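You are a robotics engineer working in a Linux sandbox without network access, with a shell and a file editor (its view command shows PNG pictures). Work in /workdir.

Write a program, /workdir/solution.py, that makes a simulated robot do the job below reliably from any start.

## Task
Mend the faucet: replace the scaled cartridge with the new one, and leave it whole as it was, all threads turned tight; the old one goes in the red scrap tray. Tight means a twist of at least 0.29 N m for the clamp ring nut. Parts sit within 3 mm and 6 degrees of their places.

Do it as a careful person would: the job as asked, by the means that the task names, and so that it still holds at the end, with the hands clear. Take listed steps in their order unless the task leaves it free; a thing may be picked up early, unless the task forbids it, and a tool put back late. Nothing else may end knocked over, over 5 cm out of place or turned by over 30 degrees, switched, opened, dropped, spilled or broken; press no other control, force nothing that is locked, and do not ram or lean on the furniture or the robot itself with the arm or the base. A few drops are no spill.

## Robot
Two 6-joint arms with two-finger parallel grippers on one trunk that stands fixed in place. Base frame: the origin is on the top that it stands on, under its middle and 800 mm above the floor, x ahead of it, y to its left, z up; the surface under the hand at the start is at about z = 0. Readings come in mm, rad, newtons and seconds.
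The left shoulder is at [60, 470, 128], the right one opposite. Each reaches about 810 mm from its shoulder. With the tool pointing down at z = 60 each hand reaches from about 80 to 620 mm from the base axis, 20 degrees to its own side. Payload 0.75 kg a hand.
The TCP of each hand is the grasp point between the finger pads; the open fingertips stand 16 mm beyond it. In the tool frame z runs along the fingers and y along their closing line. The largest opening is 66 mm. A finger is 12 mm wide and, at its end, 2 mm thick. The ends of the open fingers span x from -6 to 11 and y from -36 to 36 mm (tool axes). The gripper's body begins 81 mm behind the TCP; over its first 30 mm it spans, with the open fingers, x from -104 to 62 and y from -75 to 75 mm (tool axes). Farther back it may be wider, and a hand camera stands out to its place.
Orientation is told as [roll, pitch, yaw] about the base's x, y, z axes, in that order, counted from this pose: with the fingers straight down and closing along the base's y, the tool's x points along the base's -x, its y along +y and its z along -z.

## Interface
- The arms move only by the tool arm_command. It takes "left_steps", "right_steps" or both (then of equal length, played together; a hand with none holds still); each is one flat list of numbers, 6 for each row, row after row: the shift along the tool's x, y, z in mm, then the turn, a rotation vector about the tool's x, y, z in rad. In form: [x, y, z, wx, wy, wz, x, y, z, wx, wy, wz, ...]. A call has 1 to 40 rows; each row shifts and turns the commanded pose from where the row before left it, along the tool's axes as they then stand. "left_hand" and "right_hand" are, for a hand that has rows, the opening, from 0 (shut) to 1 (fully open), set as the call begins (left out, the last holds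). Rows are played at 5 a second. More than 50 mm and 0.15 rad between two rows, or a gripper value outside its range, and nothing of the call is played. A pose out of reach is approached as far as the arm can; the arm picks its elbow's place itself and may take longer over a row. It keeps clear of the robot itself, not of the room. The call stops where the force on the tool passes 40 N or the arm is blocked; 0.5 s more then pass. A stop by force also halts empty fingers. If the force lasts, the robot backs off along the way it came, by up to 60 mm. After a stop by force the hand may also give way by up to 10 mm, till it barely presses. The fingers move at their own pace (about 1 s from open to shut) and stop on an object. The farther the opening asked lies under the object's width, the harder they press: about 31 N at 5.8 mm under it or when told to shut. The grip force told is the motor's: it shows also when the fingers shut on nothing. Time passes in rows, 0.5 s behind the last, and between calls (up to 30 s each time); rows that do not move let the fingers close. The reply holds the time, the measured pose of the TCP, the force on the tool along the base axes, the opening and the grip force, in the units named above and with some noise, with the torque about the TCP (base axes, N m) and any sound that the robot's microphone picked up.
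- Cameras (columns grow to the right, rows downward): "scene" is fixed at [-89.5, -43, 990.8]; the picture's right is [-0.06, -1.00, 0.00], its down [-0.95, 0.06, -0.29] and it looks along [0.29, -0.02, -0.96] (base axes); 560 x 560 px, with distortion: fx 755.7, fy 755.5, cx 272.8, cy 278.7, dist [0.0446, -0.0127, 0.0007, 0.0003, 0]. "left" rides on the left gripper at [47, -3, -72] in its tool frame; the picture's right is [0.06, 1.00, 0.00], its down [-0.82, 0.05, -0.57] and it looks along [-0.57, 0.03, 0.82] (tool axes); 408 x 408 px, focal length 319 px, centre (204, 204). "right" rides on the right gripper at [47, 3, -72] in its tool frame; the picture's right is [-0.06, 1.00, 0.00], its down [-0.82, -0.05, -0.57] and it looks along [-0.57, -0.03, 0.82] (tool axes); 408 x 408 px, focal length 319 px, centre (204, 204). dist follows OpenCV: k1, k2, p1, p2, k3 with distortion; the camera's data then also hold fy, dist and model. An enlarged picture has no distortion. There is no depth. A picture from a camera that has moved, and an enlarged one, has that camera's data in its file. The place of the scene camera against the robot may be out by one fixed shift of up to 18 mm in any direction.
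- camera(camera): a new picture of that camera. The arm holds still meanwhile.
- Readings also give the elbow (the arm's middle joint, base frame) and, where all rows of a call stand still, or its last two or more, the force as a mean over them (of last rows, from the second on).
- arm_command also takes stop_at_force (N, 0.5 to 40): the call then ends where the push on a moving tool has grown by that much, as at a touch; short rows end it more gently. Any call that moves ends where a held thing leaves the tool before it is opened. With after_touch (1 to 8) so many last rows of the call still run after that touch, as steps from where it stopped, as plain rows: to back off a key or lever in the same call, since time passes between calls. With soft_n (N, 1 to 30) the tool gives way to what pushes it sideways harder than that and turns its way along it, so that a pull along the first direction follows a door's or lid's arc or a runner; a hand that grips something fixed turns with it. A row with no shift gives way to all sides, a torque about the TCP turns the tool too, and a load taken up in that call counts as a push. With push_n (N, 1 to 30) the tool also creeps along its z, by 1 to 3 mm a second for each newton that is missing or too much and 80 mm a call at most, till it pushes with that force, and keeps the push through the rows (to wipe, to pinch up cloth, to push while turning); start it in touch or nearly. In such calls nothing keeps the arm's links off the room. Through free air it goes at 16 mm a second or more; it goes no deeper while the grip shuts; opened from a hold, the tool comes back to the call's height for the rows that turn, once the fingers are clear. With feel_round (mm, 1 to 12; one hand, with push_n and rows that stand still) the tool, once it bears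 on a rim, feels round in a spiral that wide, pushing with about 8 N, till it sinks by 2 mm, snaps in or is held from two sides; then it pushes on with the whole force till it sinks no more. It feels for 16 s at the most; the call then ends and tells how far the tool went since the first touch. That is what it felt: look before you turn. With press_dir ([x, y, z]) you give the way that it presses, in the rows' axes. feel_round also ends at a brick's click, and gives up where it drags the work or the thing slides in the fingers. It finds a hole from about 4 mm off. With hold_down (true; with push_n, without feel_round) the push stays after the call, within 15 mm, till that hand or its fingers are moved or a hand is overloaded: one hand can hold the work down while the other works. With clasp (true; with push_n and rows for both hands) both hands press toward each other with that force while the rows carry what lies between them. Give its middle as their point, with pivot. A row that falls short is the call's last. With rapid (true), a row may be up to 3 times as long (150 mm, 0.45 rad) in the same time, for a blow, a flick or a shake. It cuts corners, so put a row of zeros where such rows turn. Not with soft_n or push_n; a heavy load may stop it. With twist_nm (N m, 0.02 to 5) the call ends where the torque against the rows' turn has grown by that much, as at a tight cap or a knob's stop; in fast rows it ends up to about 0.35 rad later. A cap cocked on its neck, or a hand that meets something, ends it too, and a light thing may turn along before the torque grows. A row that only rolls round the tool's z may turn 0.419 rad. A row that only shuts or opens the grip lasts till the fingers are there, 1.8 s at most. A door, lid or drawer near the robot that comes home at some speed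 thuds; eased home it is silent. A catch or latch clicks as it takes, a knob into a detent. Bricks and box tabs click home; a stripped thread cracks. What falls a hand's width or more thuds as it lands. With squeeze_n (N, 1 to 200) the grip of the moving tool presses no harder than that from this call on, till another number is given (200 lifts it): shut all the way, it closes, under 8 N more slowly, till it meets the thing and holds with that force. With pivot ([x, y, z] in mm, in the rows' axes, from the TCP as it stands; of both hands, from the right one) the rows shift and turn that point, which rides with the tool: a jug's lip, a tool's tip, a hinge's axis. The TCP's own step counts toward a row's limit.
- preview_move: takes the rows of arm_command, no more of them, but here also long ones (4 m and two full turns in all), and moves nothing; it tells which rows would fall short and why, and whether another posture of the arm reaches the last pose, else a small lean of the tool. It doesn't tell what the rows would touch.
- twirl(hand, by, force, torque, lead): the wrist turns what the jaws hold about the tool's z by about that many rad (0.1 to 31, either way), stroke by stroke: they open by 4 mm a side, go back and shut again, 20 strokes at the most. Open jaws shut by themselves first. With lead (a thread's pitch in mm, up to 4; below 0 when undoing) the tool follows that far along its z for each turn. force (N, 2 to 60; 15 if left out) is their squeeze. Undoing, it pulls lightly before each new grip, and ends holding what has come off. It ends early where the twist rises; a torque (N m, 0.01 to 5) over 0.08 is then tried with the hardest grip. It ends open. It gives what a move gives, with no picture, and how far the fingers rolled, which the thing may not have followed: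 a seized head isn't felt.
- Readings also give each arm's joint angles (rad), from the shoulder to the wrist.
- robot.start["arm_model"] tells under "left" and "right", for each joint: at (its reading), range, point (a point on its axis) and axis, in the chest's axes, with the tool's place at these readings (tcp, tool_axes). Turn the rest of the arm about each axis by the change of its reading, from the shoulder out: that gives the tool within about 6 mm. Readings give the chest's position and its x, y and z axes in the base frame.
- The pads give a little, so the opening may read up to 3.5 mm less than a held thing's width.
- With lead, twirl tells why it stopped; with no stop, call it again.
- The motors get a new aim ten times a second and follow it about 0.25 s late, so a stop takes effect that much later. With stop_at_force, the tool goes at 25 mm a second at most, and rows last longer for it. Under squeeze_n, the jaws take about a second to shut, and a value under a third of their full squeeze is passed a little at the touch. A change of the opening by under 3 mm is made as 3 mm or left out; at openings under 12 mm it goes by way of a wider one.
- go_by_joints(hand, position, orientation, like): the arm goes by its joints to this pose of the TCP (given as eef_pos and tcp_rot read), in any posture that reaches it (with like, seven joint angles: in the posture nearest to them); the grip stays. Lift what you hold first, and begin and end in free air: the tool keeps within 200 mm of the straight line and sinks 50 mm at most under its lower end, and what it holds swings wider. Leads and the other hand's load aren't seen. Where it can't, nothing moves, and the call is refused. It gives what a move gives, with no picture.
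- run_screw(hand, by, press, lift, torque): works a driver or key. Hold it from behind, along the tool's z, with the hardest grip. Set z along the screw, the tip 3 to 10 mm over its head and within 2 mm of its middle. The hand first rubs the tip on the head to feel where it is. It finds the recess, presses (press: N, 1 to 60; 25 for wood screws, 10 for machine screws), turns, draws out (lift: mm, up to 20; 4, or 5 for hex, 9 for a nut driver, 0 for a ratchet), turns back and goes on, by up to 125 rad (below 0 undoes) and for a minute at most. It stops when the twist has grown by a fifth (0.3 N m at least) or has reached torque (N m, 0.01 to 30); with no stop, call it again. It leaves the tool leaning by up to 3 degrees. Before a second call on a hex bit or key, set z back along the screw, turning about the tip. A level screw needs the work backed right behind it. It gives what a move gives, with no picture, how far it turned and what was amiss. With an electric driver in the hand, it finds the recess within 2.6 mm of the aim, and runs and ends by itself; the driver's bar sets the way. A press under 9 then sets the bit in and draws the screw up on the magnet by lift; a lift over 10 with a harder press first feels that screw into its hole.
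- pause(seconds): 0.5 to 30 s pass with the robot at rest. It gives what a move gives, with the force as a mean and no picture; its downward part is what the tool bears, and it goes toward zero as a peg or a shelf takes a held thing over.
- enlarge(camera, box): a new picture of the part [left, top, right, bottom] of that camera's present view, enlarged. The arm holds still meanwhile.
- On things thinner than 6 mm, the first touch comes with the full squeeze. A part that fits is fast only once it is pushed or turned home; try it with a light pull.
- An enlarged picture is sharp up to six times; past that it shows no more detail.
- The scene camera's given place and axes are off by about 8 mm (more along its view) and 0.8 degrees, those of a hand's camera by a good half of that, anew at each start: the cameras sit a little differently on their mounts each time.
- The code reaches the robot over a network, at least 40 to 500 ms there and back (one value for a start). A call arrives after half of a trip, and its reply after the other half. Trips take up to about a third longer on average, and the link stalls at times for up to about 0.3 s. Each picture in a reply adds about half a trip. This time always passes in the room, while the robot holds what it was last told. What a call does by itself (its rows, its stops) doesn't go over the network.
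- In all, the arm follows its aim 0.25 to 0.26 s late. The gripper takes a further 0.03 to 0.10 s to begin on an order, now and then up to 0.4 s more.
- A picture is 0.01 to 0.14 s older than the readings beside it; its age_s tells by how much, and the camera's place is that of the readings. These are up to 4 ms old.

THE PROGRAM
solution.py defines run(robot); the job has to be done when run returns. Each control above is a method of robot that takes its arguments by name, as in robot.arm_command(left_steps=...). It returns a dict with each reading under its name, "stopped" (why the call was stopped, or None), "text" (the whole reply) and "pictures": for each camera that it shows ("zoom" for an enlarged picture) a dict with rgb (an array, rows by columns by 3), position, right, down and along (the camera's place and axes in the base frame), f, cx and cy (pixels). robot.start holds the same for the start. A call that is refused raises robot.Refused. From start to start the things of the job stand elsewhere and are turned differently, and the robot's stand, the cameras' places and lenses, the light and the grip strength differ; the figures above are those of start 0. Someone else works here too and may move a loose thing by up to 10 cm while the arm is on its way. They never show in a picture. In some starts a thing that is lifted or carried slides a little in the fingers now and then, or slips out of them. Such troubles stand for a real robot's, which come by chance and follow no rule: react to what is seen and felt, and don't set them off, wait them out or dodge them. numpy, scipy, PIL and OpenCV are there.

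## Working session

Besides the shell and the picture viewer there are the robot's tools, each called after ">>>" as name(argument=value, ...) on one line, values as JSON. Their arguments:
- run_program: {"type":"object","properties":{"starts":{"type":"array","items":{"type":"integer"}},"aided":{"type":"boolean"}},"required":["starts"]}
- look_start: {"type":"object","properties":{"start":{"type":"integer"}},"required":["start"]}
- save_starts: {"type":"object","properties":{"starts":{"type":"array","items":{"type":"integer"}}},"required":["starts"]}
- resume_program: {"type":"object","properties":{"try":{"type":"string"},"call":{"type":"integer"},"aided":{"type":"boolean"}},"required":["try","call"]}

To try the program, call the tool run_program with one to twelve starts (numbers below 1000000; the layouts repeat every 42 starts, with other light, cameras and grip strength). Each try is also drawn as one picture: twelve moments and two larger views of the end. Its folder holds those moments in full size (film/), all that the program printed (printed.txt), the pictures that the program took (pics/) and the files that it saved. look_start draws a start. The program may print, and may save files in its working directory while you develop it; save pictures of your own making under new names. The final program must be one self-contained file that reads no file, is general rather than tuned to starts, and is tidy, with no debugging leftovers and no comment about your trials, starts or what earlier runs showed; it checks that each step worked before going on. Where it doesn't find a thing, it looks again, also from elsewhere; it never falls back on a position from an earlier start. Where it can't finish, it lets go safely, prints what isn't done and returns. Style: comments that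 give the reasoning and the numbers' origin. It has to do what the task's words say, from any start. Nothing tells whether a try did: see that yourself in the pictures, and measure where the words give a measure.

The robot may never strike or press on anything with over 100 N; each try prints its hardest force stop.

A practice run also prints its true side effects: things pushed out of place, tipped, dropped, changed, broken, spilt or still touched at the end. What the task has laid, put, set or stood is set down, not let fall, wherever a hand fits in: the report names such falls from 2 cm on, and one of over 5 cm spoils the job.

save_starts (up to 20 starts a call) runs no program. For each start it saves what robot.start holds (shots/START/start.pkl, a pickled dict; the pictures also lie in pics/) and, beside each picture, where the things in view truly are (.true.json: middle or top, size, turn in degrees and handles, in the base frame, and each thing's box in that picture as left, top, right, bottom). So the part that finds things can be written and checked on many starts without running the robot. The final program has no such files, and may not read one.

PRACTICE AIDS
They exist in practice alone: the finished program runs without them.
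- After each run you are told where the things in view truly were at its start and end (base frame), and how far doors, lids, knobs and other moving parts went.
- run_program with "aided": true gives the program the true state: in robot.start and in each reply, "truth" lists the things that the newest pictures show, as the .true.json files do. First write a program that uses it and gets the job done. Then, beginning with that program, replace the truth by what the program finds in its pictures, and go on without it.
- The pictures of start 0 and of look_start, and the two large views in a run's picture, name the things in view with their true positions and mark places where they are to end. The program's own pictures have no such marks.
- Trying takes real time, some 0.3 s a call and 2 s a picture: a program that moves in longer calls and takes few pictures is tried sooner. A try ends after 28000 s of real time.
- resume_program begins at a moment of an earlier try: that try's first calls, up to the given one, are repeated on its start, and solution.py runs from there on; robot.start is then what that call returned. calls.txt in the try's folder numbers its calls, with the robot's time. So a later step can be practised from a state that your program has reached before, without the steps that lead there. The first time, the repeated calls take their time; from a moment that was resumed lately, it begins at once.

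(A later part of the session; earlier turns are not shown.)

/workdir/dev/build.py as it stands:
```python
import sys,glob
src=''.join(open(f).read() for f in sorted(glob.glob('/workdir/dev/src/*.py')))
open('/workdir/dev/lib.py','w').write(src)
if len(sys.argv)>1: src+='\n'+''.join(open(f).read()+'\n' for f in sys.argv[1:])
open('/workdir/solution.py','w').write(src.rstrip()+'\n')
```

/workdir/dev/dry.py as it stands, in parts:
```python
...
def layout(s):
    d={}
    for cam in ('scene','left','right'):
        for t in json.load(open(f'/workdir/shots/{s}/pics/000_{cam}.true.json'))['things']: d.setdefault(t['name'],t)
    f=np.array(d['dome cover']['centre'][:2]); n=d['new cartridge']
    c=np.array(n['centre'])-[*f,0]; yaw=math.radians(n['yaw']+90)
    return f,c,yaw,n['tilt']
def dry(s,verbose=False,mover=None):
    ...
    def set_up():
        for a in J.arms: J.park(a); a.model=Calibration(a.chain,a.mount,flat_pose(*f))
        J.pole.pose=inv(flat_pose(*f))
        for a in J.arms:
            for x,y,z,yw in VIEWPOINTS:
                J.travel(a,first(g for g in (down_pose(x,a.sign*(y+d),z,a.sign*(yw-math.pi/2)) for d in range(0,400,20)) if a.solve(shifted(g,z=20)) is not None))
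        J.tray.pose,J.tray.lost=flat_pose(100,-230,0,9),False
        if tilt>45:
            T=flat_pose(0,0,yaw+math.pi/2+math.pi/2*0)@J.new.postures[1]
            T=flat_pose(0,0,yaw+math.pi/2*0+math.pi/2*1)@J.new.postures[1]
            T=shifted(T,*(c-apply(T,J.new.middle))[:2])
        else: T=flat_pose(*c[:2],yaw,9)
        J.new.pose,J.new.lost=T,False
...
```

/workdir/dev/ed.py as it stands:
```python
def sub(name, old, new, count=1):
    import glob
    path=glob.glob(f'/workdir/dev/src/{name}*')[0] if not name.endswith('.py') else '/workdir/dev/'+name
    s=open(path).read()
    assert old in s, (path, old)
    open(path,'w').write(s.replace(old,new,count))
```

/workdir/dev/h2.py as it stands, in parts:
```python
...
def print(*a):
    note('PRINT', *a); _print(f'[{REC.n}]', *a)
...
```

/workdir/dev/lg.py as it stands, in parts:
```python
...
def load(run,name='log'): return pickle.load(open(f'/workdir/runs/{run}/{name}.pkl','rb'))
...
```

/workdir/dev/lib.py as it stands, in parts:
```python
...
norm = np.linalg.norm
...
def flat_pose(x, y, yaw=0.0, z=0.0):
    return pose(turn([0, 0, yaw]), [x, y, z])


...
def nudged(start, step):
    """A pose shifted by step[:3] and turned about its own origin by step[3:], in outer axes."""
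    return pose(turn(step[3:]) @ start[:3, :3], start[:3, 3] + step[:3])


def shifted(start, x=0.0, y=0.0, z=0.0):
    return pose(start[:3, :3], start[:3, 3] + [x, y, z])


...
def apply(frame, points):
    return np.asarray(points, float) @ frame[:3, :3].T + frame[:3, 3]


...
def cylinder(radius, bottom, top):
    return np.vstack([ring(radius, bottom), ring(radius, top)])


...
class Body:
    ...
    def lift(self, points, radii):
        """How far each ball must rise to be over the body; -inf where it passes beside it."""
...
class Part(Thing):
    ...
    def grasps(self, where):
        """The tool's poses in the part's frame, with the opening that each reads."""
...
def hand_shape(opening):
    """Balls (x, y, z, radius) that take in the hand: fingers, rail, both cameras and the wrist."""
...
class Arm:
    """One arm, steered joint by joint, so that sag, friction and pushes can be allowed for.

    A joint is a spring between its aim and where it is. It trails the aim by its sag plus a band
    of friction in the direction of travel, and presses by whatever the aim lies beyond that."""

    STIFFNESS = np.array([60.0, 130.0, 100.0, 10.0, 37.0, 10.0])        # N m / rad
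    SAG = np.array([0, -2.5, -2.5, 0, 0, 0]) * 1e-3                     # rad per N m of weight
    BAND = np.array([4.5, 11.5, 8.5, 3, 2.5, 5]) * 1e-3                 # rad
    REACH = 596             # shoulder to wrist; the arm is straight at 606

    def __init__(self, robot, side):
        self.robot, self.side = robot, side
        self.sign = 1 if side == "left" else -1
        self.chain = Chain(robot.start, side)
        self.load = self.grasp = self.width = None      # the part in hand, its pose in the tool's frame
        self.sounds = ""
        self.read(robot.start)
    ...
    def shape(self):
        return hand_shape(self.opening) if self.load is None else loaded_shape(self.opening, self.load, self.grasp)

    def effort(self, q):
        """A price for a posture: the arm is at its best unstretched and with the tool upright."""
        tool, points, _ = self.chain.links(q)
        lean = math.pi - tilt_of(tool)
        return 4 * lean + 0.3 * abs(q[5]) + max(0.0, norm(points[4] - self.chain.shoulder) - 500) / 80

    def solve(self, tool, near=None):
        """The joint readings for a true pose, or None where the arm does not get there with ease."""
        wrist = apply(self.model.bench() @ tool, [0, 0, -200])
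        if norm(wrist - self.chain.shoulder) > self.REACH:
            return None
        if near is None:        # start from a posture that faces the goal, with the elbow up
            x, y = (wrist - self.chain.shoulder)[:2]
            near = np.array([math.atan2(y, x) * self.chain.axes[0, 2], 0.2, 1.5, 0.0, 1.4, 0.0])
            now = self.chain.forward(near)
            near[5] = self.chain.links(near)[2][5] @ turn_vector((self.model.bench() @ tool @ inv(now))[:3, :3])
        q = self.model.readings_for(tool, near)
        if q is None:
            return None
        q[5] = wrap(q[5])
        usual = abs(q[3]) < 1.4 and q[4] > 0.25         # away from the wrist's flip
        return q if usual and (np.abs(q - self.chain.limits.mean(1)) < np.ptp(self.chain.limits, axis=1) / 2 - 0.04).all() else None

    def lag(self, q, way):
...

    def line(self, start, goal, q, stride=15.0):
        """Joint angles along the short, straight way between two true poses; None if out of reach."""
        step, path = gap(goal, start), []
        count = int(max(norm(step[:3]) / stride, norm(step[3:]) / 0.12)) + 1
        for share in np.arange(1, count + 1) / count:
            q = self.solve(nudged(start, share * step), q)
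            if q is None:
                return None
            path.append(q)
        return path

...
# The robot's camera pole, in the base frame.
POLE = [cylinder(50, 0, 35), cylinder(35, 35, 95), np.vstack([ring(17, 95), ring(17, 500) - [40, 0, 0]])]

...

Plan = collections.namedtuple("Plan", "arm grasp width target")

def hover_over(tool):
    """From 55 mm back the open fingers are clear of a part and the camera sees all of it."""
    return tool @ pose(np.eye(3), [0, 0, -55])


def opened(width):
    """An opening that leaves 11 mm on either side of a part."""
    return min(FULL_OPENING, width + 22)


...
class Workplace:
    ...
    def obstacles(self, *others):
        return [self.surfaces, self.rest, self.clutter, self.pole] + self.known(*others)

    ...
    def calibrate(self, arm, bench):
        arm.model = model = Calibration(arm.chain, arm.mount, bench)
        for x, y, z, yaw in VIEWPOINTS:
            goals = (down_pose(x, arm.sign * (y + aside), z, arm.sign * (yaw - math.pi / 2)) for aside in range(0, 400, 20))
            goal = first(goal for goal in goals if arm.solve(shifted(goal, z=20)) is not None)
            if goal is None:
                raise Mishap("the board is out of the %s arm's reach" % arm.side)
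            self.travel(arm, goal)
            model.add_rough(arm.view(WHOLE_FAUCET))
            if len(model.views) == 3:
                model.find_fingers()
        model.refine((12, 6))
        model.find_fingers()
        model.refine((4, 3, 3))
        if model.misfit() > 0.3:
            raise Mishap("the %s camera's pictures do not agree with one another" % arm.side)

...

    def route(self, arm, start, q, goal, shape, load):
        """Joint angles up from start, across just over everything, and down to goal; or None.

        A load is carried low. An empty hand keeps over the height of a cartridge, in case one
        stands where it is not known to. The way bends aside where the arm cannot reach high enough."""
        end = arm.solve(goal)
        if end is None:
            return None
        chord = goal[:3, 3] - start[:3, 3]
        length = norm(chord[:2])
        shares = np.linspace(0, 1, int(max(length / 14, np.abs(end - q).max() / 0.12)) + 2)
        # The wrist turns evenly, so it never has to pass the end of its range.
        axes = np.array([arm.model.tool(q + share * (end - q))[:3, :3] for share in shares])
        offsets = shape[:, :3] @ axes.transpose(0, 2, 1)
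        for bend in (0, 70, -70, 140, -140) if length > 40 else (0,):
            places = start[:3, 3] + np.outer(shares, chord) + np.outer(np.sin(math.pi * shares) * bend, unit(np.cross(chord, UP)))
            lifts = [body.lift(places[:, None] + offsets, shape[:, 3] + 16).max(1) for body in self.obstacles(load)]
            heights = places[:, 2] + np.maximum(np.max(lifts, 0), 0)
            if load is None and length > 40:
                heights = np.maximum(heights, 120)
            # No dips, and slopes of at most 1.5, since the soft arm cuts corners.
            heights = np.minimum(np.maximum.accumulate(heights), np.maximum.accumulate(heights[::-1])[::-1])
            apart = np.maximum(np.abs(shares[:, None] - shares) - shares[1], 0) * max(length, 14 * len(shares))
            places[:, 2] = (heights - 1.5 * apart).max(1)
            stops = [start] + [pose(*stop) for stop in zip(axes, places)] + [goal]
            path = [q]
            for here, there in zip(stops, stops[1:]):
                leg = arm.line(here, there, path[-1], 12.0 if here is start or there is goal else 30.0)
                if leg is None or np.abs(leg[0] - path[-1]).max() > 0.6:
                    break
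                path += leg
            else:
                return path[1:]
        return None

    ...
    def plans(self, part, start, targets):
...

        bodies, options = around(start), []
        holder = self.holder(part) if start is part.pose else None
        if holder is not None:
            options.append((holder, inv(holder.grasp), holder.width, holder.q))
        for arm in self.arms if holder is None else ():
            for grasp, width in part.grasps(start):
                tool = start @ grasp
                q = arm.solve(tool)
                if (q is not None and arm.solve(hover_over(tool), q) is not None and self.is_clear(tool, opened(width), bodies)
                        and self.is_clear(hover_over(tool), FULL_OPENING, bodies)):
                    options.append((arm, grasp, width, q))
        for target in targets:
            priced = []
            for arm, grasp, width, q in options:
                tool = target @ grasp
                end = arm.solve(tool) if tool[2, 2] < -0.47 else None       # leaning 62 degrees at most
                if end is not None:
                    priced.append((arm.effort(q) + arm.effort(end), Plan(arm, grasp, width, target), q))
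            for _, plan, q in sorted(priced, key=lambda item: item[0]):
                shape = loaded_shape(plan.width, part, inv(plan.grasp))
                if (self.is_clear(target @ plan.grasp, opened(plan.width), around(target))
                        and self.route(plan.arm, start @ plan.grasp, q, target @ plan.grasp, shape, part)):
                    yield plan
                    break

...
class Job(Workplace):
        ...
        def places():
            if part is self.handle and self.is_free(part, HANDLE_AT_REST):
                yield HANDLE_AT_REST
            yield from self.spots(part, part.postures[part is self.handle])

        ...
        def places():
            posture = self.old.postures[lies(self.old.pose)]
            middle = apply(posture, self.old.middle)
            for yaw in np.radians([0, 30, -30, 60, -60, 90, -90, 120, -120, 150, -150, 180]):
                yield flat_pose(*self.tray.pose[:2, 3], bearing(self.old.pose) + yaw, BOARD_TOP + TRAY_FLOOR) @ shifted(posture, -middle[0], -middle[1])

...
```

```bash
cd /workdir/dev && cat > t3.py <<'E'
from dry import *
for s in (28,33,0,29):
    try: J=dry(s)
    except Exception as e: print(e)
    f,c,yaw,t=layout(s); T=flat_pose(0,0,yaw+math.pi/2)@J.new.postures[1]; T=shifted(T,*(c-apply(T,J.new.middle))[:2])
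    for a in J.arms:
        for g,w in J.new.grasps(T):
            tool=T@g; q=a.solve(tool)
            if q is None: continue
            b=hand_shape(opened(w)); P=apply(tool,b[:,:3])
            l=J.pole.lift(P,b[:,3]+4); l2=J.surfaces.lift(P,b[:,3]+4)
            print(s,a.side,tool[:3,3]+[*f,0],tool[:3,2]*100,'pole',[tuple(x) for x in b[l>0].astype(int).tolist()][:4],'surf',l2.max().round(1))
    if s==33: break
E
python3 t3.py 2>&1 | cut -c1-200
```

```text
28 [200.   0.] FAIL 1 no arm can take the new cartridge where it should go 1s sim 99 
28 left [73. 47. 25.] [   0.   -0. -100.] pole [(3, -33, -12, 12), (12, -36, -32, 14), (16, -39, -56, 16)] surf -9.4
28 left [76. 45. 23.] [-47.  16. -87.] pole [] surf -9.7
28 left [69. 48. 26.] [ 47. -16. -87.] pole [(3, -30, 2, 8), (3, -33, -12, 12), (-6, -36, -32, 14), (12, -36, -32, 14)] surf -10.0
28 left [77. 45. 21.] [-67.  23. -71.] pole [] surf 1.2
28 left [67. 49. 25.] [ 67. -23. -71.] pole [(3, -30, 2, 8), (3, -33, -12, 12), (-6, -36, -32, 14), (12, -36, -32, 14)] surf -10.5
28 left [78. 45. 19.] [-77.  27. -57.] pole [] surf 30.0
28 left [65. 49. 25.] [ 77. -27. -57.] pole [(3, -30, 2, 8), (3, -33, -12, 12), (-6, -36, -32, 14), (12, -36, -32, 14)] surf -10.9
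28 left [67. 49. 25.] [   0.   -0. -100.] pole [(3, 33, -12, 12), (-6, 36, -32, 14), (-16, 39, -56, 16), (0, 39, -72, 18)] surf -9.4
28 left [63. 50. 23.] [ 47. -16. -87.] pole [(3, 30, 2, 8), (3, 33, -12, 12), (-6, 36, -32, 14), (12, 36, -32, 14)] surf -9.7
28 left [71. 47. 26.] [-47.  16. -87.] pole [] surf -10.0
28 left [62. 50. 21.] [ 67. -23. -71.] pole [(3, 30, 2, 8), (3, 33, -12, 12), (-6, 36, -32, 14), (12, 36, -32, 14)] surf -7.8
28 left [73. 47. 25.] [-67.  23. -71.] pole [] surf -10.5
28 left [62. 50. 19.] [ 77. -27. -57.] pole [(3, 30, 2, 8), (3, 33, -12, 12), (-6, 36, -32, 14), (12, 36, -32, 14)] surf 21.0
28 left [74. 46. 25.] [-77.  27. -57.] pole [] surf -8.1
28 right [73. 47. 25.] [   0.   -0. -100.] pole [(3, -33, -12, 12), (12, -36, -32, 14), (16, -39, -56, 16)] surf -9.4
28 right [76. 45. 23.] [-47.  16. -87.] pole [] surf -9.7
28 right [69. 48. 26.] [ 47. -16. -87.] pole [(3, -30, 2, 8), (3, -33, -12, 12), (-6, -36, -32, 14), (12, -36, -32, 14)] surf -10.0
28 right [77. 45. 21.] [-67.  23. -71.] pole [] surf 1.2
28 right [67. 49. 25.] [ 67. -23. -71.] pole [(3, -30, 2, 8), (3, -33, -12, 12), (-6, -36, -32, 14), (12, -36, -32, 14)] surf -10.5
28 right [78. 45. 19.] [-77.  27. -57.] pole [] surf 30.0
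28 right [65. 49. 25.] [ 77. -27. -57.] pole [(3, -30, 2, 8), (3, -33, -12, 12), (-6, -36, -32, 14), (12, -36, -32, 14)] surf -10.9
28 right [67. 49. 25.] [   0.   -0. -100.] pole [(3, 33, -12, 12), (-6, 36, -32, 14), (-16, 39, -56, 16), (0, 39, -72, 18)] surf -9.4
28 right [63. 50. 23.] [ 47. -16. -87.] pole [(3, 30, 2, 8), (3, 33, -12, 12), (-6, 36, -32, 14), (12, 36, -32, 14)] surf -9.7
28 right [71. 47. 26.] [-47.  16. -87.] pole [] surf -10.0
28 right [62. 50. 21.] [ 67. -23. -71.] pole [(3, 30, 2, 8), (3, 33, -12, 12), (-6, 36, -32, 14), (12, 36, -32, 14)] surf -7.8
28 right [73. 47. 25.] [-67.  23. -71.] pole [] surf -10.5
28 right [62. 50. 19.] [ 77. -27. -57.] pole [(3, 30, 2, 8), (3, 33, -12, 12), (-6, 36, -32, 14), (12, 36, -32, 14)] surf 21.0
28 right [74. 46. 25.] [-77.  27. -57.] pole [] surf -8.1
33 [200. -50.] FAIL 8 the right arm cannot turn the nut 6s sim 479 new:l30/30[ 37. 146.]L new:l45/45[117.  52.] handle:r-0/-0[110. -30.] dome:l-0/-0[  8. 143.] clamp:l-0/-0[124. 139.] scaled:r-0/-0[ 1
33 left [69. 51. 25.] [  -0.   -0. -100.] pole [(3, -33, -12, 12), (12, -36, -32, 14), (16, -39, -56, 16)] surf -9.4
33 left [73. 51. 23.] [-48.  13. -87.] pole [] surf -9.7
33 left [65. 53. 26.] [ 48. -13. -87.] pole [(3, -30, 2, 8), (3, -33, -12, 12), (-6, -36, -32, 14), (12, -36, -32, 14)] surf -10.0
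33 left [74. 50. 21.] [-68.  18. -71.] pole [] surf 1.2
33 left [63. 53. 25.] [ 68. -18. -71.] pole [(3, -30, 2, 8), (3, -33, -12, 12), (-6, -36, -32, 14), (12, -36, -32, 14)] surf -10.5
33 left [74. 50. 19.] [-79.  21. -57.] pole [] surf 30.0
33 left [61. 54. 25.] [ 79. -21. -57.] pole [(3, -30, 2, 8), (3, -33, -12, 12), (-6, -36, -32, 14), (12, -36, -32, 14)] surf -10.9
33 left [63. 53. 25.] [  -0.   -0. -100.] pole [(3, 33, -12, 12), (-6, 36, -32, 14), (-16, 39, -56, 16), (0, 39, -72, 18)] surf -9.4
33 left [59. 54. 23.] [ 48. -13. -87.] pole [(3, 30, 2, 8), (3, 33, -12, 12), (-6, 36, -32, 14), (12, 36, -32, 14)] surf -9.7
33 left [67. 52. 26.] [-48.  13. -87.] pole [] surf -10.0
33 left [58. 54. 21.] [ 68. -18. -71.] pole [(3, 30, 2, 8), (3, 33, -12, 12), (-6, 36, -32, 14), (12, 36, -32, 14)] surf -7.8
33 left [69. 51. 25.] [-68.  18. -71.] pole [] surf -10.5
33 left [58. 55. 19.] [ 79. -21. -57.] pole [(3, 30, 2, 8), (3, 33, -12, 12), (-6, 36, -32, 14), (12, 36, -32, 14)] surf 21.0
33 left [70. 51. 25.] [-79.  21. -57.] pole [] surf -8.1
33 right [69. 51. 25.] [  -0.   -0. -100.] pole [(3, -33, -12, 12), (12, -36, -32, 14), (16, -39, -56, 16)] surf -9.4
33 right [73. 51. 23.] [-48.  13. -87.] pole [] surf -9.7
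33 right [65. 53. 26.] [ 48. -13. -87.] pole [(3, -30, 2, 8), (3, -33, -12, 12), (-6, -36, -32, 14), (12, -36, -32, 14)] surf -10.0
33 right [74. 50. 21.] [-68.  18. -71.] pole [] surf 1.2
33 right [63. 53. 25.] [ 68. -18. -71.] pole [(3, -30, 2, 8), (3, -33, -12, 12), (-6, -36, -32, 14), (12, -36, -32, 14)] surf -10.5
33 right [74. 50. 19.] [-79.  21. -57.] pole [] surf 30.0
33 right [61. 54. 25.] [ 79. -21. -57.] pole [(3, -30, 2, 8), (3, -33, -12, 12), (-6, -36, -32, 14), (12, -36, -32, 14)] surf -10.9
33 right [63. 53. 25.] [  -0.   -0. -100.] pole [(3, 33, -12, 12), (-6, 36, -32, 14), (-16, 39, -56, 16), (0, 39, -72, 18)] surf -9.4
33 right [59. 54. 23.] [ 48. -13. -87.] pole [(3, 30, 2, 8), (3, 33, -12, 12), (-6, 36, -32, 14), (12, 36, -32, 14)] surf -9.7
33 right [67. 52. 26.] [-48.  13. -87.] pole [] surf -10.0
33 right [58. 54. 21.] [ 68. -18. -71.] pole [(3, 30, 2, 8), (3, 33, -12, 12), (-6, 36, -32, 14), (12, 36, -32, 14)] surf -7.8
33 right [69. 51. 25.] [-68.  18. -71.] pole [] surf -10.5
33 right [58. 55. 19.] [ 79. -21. -57.] pole [(3, 30, 2, 8), (3, 33, -12, 12), (-6, 36, -32, 14), (12, 36, -32, 14)] surf 21.0
33 right [70. 51. 25.] [-79.  21. -57.] pole [] surf -8.1
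```

```bash
cd /workdir && python3 - <<'E'
import cv2,numpy as np
ims=[]
for s in (28,33,29,0):
    im=cv2.imread(f'shots/{s}/pics/000_scene.png'); import json
    t=[t for t in json.load(open(f'shots/{s}/pics/000_scene.true.json'))['things'] if t['name']=='new cartridge'][0]
    x,y=(t['box'][0]+t['box'][2])//2+25,(t['box'][1]+t['box'][3])//2
    im=cv2.copyMakeBorder(im,100,100,100,100,cv2.BORDER_CONSTANT)
    ims.append(cv2.resize(im[y:y+200,x:x+200],None,fx=2,fy=2,interpolation=cv2.INTER_CUBIC))
cv2.imwrite('dev/a.png',np.hstack(ims))
E
```

```text
(no output)
```

View /workdir/dev/a.png

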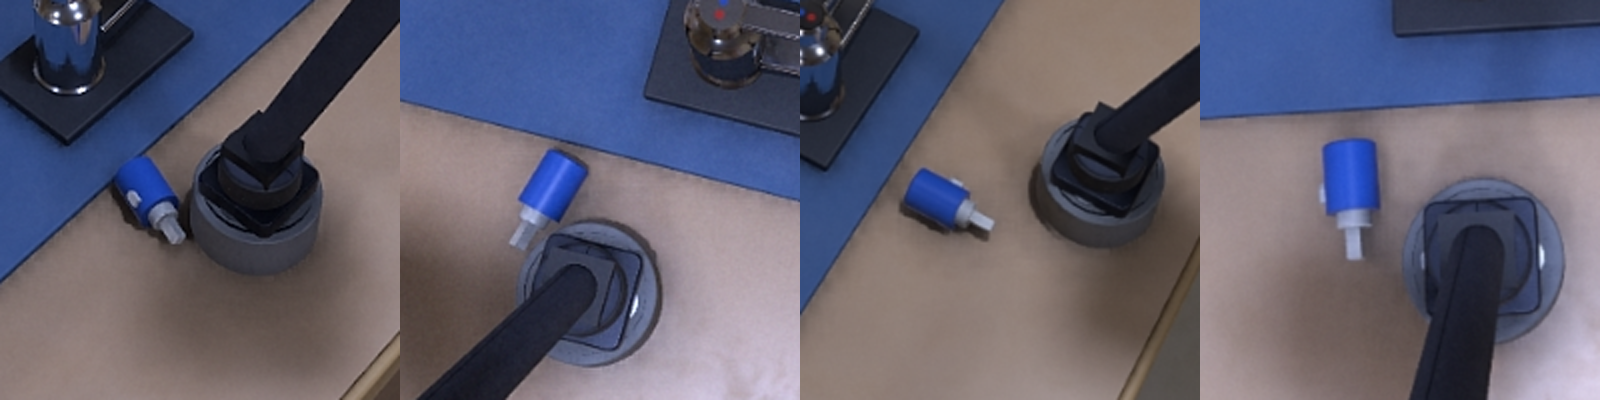

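```bash
cd /workdir/dev && python3 - <<'E'
from ed import sub
sub('50','''    REACH = 596             # shoulder to wrist; the arm is straight at 606''','''    REACH = 600             # shoulder to wrist; the arm is straight at 606''')
sub('50','''    def solve(self, tool, near=None):
        """The joint readings for a true pose, or None where the arm does not get there with ease."""''','''    def solve(self, tool, near=None, spare=0.0):
        """The joint readings for a true pose, or None unless it is reached with `spare` mm left."""''')
sub('50','> self.REACH:','> self.REACH - spare:')
sub('50','''        usual = abs(q[3]) < 1.4 and q[4] > 0.25         # away from the wrist's flip
        return q if usual and (np.abs(q - self.chain.limits.mean(1)) < np.ptp(self.chain.limits, axis=1) / 2 - 0.04).all() else None
''','''        room = np.r_[q - self.chain.limits[:, 0], self.chain.limits[:, 1] - q, 1.5 - abs(q[3]), q[4] - 0.2]
        return q if room.min() > 0.04 + spare / 150 else None       # the last two keep off the wrist's flip
''')
sub('50','''    def line(self, start, goal, q, stride=15.0):''','''    def line(self, start, goal, q, stride=15.0, spare=0.0):''')
sub('50','''            q = self.solve(nudged(start, share * step), q)''','''            q = self.solve(nudged(start, share * step), q, spare)''')
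sub('50','''max(0.0, norm(points[4] - self.chain.shoulder) - 500) / 80''','''max(0.0, norm(points[4] - self.chain.shoulder) - 480) / 70 + 0.2 * self.parked''')
sub('55','''    def route(self, arm, start, q, goal, shape, load):''','''    def route(self, arm, start, q, goal, shape, load, spare=0.0):''')
sub('55','''            lifts = [body.lift(places[:, None] + offsets, shape[:, 3] + 16).max(1) for body in self.obstacles(load)]
''','''            lifts = [body.lift(places[:, None] + offsets, shape[:, 3] + (4 if body is self.pole else 16)).max(1)
                     for body in self.obstacles(load)]
''')
sub('55','''12.0 if here is start or there is goal else 30.0)''','''12.0 if here is start or there is goal else 30.0, spare)''')
sub('55','''                q = arm.solve(tool)
                if (q is not None and arm.solve(hover_over(tool), q) is not None''','''                q = arm.solve(tool, None, SPARE)
                if (q is not None and arm.solve(hover_over(tool), q, SPARE) is not None''')
sub('55','''                end = arm.solve(tool) if tool[2, 2] < -0.47 else None''','''                end = arm.solve(tool, None, SPARE) if tool[2, 2] < -0.47 else None''')
sub('55','''target @ plan.grasp, shape, part)):''','''target @ plan.grasp, shape, part,
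                                       SPARE if holder is None else 0.0)):''')
sub('55','''Plan = collections''','''SPARE = 14.0        # of the reach, left over in a plan, since things never go quite as planned

Plan = collections''')
sub('55','''POLE = [cylinder(50, 0, 35), cylinder(35, 35, 95),''','''POLE = [cylinder(50, 0, 55), cylinder(37, 55, 95),''')
sub('55','''arm.solve(shifted(goal, z=20)) is not None)''','''arm.solve(goal, None, SPARE) is not None)''')
sub('dry.py','a.solve(shifted(g,z=20))','a.solve(g,None,SPARE)')
E
python3 build.py; cat > t3.py <<'E'
from dry import *
J=dry(0); a=J.arms[1]; print(a.q*57.3, J.nut_turned, J.nut_yaw, a.tool())
E
python3 t3.py
```

```text
0 [200.   0.] ok 6s sim 687 
[ 11. -28. 105.  -0. 103. -79.] 19.25999999999998 3.3090000613509627 [[   0.   -1.    0.   60.]
 [  -1.   -0.    0. -430.]
 [  -0.   -0.   -1.  290.]
 [   0.    0.    0.    1.]]
```

```bash
cd /workdir/dev && export OMP_NUM_THREADS=1 OPENBLAS_NUM_THREADS=1; (python3 dry.py $(seq 0 2 41) > /tmp/d1.txt 2>&1 &  python3 dry.py $(seq 1 2 41) > /tmp/d2.txt 2>&1; wait); cat /tmp/d1.txt /tmp/d2.txt | sort -n | sed 's/-0/0/g; s/\. */ /g; s/\[ */[/g; s/ \]/]/g; s/\[0 0\]//g; s/0\/0//g' | cut -c1-210
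```

```text
0 [200 0] ok 9s sim 687 new:l[38 158]L new:l45/45[117 52] handle:r[110 -30] dome:l[8 143] clamp:l[124 139] scaled:r[100 -230] new:l clamp:l clamp:l dome:l handle:r
1 [200 50] ok 5s sim 597 handle:l[110 -30] dome:l[128 63] clamp:l[4 139] scaled:r12/12[100 -230] new:l clamp:l clamp:l dome:l handle:l
2 [200 50] ok 7s sim 607 handle:l[110 -30] dome:l[128 63] clamp:l[4 139] scaled:r12/12[100 -230] new:l clamp:l clamp:l dome:l handle:l
3 [200 50] ok 6s sim 606 handle:l[110 -30] dome:l[128 63] clamp:l[-16 139] scaled:r12/12[100 -230] new:l clamp:l clamp:l dome:l handle:l
4 [200 0] ok 7s sim 628 handle:r[110 -30] dome:l[128 63] clamp:l[24 139] scaled:r[100 -230] new:l clamp:l clamp:l dome:l handle:r
5 [250 0] ok 6s sim 618 handle:r[110 -30] dome:l[128 63] clamp:l[64 139] scaled:r[100 -230] new:l clamp:l clamp:l dome:l handle:r
6 [250 0] ok 6s sim 618 handle:r[110 -30] dome:l[128 63] clamp:l[4 139] scaled:r[100 -230] new:l clamp:l clamp:l dome:l handle:r
7 [250 0] ok 6s sim 624 handle:r[110 -30] dome:l[128 63] clamp:l[104 159] scaled:r[100 -230] new:l clamp:l clamp:l dome:l handle:r
8 [200 50] ok 5s sim 606 handle:l[110 -30] dome:l[128 63] clamp:l[64 139] scaled:r12/12[100 -230] new:l clamp:l clamp:l dome:l handle:l
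9 [250 50] ok 6s sim 595 handle:l[110 -30] dome:l[128 63] clamp:l[4 139] scaled:r12/12[100 -230] new:l clamp:l clamp:l dome:l handle:l
10 [200 50] ok 6s sim 600 handle:l[110 -30] dome:l[-32 143] clamp:l[124 139] scaled:r12/12[100 -230] new:l clamp:l clamp:l dome:l handle:l
11 [250 100] ok 5s sim 595 handle:l[110 -30] dome:l[8 143] clamp:l[104 159] scaled:r24/24[100 -230] new:l clamp:l clamp:l dome:l handle:l
12 [200 50] ok 6s sim 604 handle:l[110 -30] dome:l[128 63] clamp:l[-56 139] scaled:r12/12[100 -230] new:l clamp:l clamp:l dome:l handle:l
13 [200 50] ok 5s sim 596 handle:l[110 -30] dome:l[128 63] clamp:l[84 159] scaled:r12/12[100 -230] new:l clamp:l clamp:l dome:l handle:l
14 [200 50] ok 10s sim 603 handle:l[110 -30] dome:l[8 143] clamp:l[104 179] scaled:r12/12[100 -230] new:l clamp:l clamp:l dome:l handle:l
15 [250 100] ok 5s sim 591 handle:l[110 -30] dome:l[128 63] clamp:l[4 139] scaled:r24/24[100 -230] new:l clamp:l clamp:l dome:l handle:l
16 [250 0] ok 5s sim 618 handle:r[110 -30] dome:l[128 63] clamp:l[44 139] scaled:r[100 -230] new:l clamp:l clamp:l dome:l handle:r
17 [250 100] ok 5s sim 591 handle:l[110 -30] dome:l[128 63] clamp:l[64 139] scaled:r24/24[100 -230] new:l clamp:l clamp:l dome:l handle:l
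18 [200 50] ok 5s sim 602 handle:l[110 -30] dome:l[128 63] clamp:l[-56 139] scaled:r12/12[100 -230] new:l clamp:l clamp:l dome:l handle:l
19 [200 50] ok 5s sim 595 handle:l[110 -30] dome:l[128 63] clamp:l[4 139] scaled:r12/12[100 -230] new:l clamp:l clamp:l dome:l handle:l
20 [250 50] ok 6s sim 600 handle:l[110 -30] dome:l[128 63] clamp:l[4 139] scaled:r12/12[100 -230] new:l clamp:l clamp:l dome:l handle:l
21 [200 50] ok 8s sim 602 handle:l0/17[-6 205] dome:l[128 83] clamp:l[84 179] scaled:r12/12[100 -230] new:l clamp:l clamp:l dome:l handle:l17/0
22 [200 50] ok 5s sim 596 handle:l[110 -30] dome:l[128 63] clamp:l[44 139] scaled:r12/12[100 -230] new:l clamp:l clamp:l dome:l handle:l
23 [200 0] ok 8s sim 627 handle:r[110 -30] dome:l[128 63] clamp:l[-16 139] scaled:r[100 -230] new:l clamp:l clamp:l dome:l handle:r
24 [200 50] ok 6s sim 596 handle:l[110 -30] dome:l[128 63] clamp:l[24 139] scaled:r12/12[100 -230] new:l clamp:l clamp:l dome:l handle:l
25 [200 0] ok 6s sim 622 handle:r[110 -30] dome:l[128 63] clamp:l[24 139] scaled:r[100 -230] new:l clamp:l clamp:l dome:l handle:r
26 [250 100] ok 7s sim 594 handle:l[110 -30] dome:l[8 143] clamp:l[124 99] scaled:r24/24[100 -230] new:l clamp:l clamp:l dome:l handle:l
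27 [250 50] ok 6s sim 597 handle:l[110 -30] dome:l[128 63] clamp:l[-56 179] scaled:r12/12[100 -230] new:l clamp:l clamp:l dome:l handle:l
28 [200 0] FAIL 1 no arm can take the new cartridge where it should go 2s sim 99 
29 [250 50] FAIL 2 the left arm has no way to where it should go 20s sim 154 new:l[-36 156]L new:l55/35[117 52] handle:l[110 -30]
30 [250 -50] FAIL 4 the right arm has no way to where it should go 17s sim 151 handle:r[110 -30] dome:r[108 63] clamp:r[-56 119]
31 [250 100] ok 6s sim 604 handle:l[110 -30] dome:l[128 63] clamp:l[104 159] scaled:r24/24[100 -230] new:l clamp:l clamp:l dome:l handle:l
32 [200 50] ok 5s sim 596 handle:l[110 -30] dome:l[128 63] clamp:l[4 139] scaled:r12/12[100 -230] new:l clamp:l clamp:l dome:l handle:l
33 [200 -50] FAIL 4 the right arm has no way to where it should go 49s sim 215 new:l30/30[37 146]L new:l45/45[117 52] handle:r[110 -30] dome:r[-12 143] clamp:r[-36 -201]
34 [250 -50] FAIL 4 the right arm has no way to where it should go 12s sim 151 handle:r[110 -30] dome:r[108 63] clamp:r[4 119]
35 [200 0] ok 5s sim 629 handle:r[110 -30] dome:l[8 143] clamp:l[124 119] scaled:r[100 -230] new:l clamp:l clamp:l dome:l handle:r
36 [250 50] ok 6s sim 595 handle:l[110 -30] dome:l[128 63] clamp:l[-36 139] scaled:r12/12[100 -230] new:l clamp:l clamp:l dome:l handle:l
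37 [200 50] ok 5s sim 596 handle:l[110 -30] dome:l[128 63] clamp:l[64 139] scaled:r12/12[100 -230] new:l clamp:l clamp:l dome:l handle:l
38 [250 100] ok 6s sim 597 handle:l[110 -30] dome:l[128 63] clamp:l[4 139] scaled:r24/24[100 -230] new:l clamp:l clamp:l dome:l handle:l
39 [200 50] ok 5s sim 596 handle:l[110 -30] dome:l[128 63] clamp:l[24 139] scaled:r12/12[100 -230] new:l clamp:l clamp:l dome:l handle:l
40 [250 -50] FAIL 4 the right arm has no way to where it should go 12s sim 151 handle:r[110 -30] dome:r[108 63] clamp:r[-36 -201]
41 [250 0] ok 5s sim 619 handle:r[110 -30] dome:l[128 63] clamp:l[-16 139] scaled:r[100 -230] new:l clamp:l clamp:l dome:l handle:r
```

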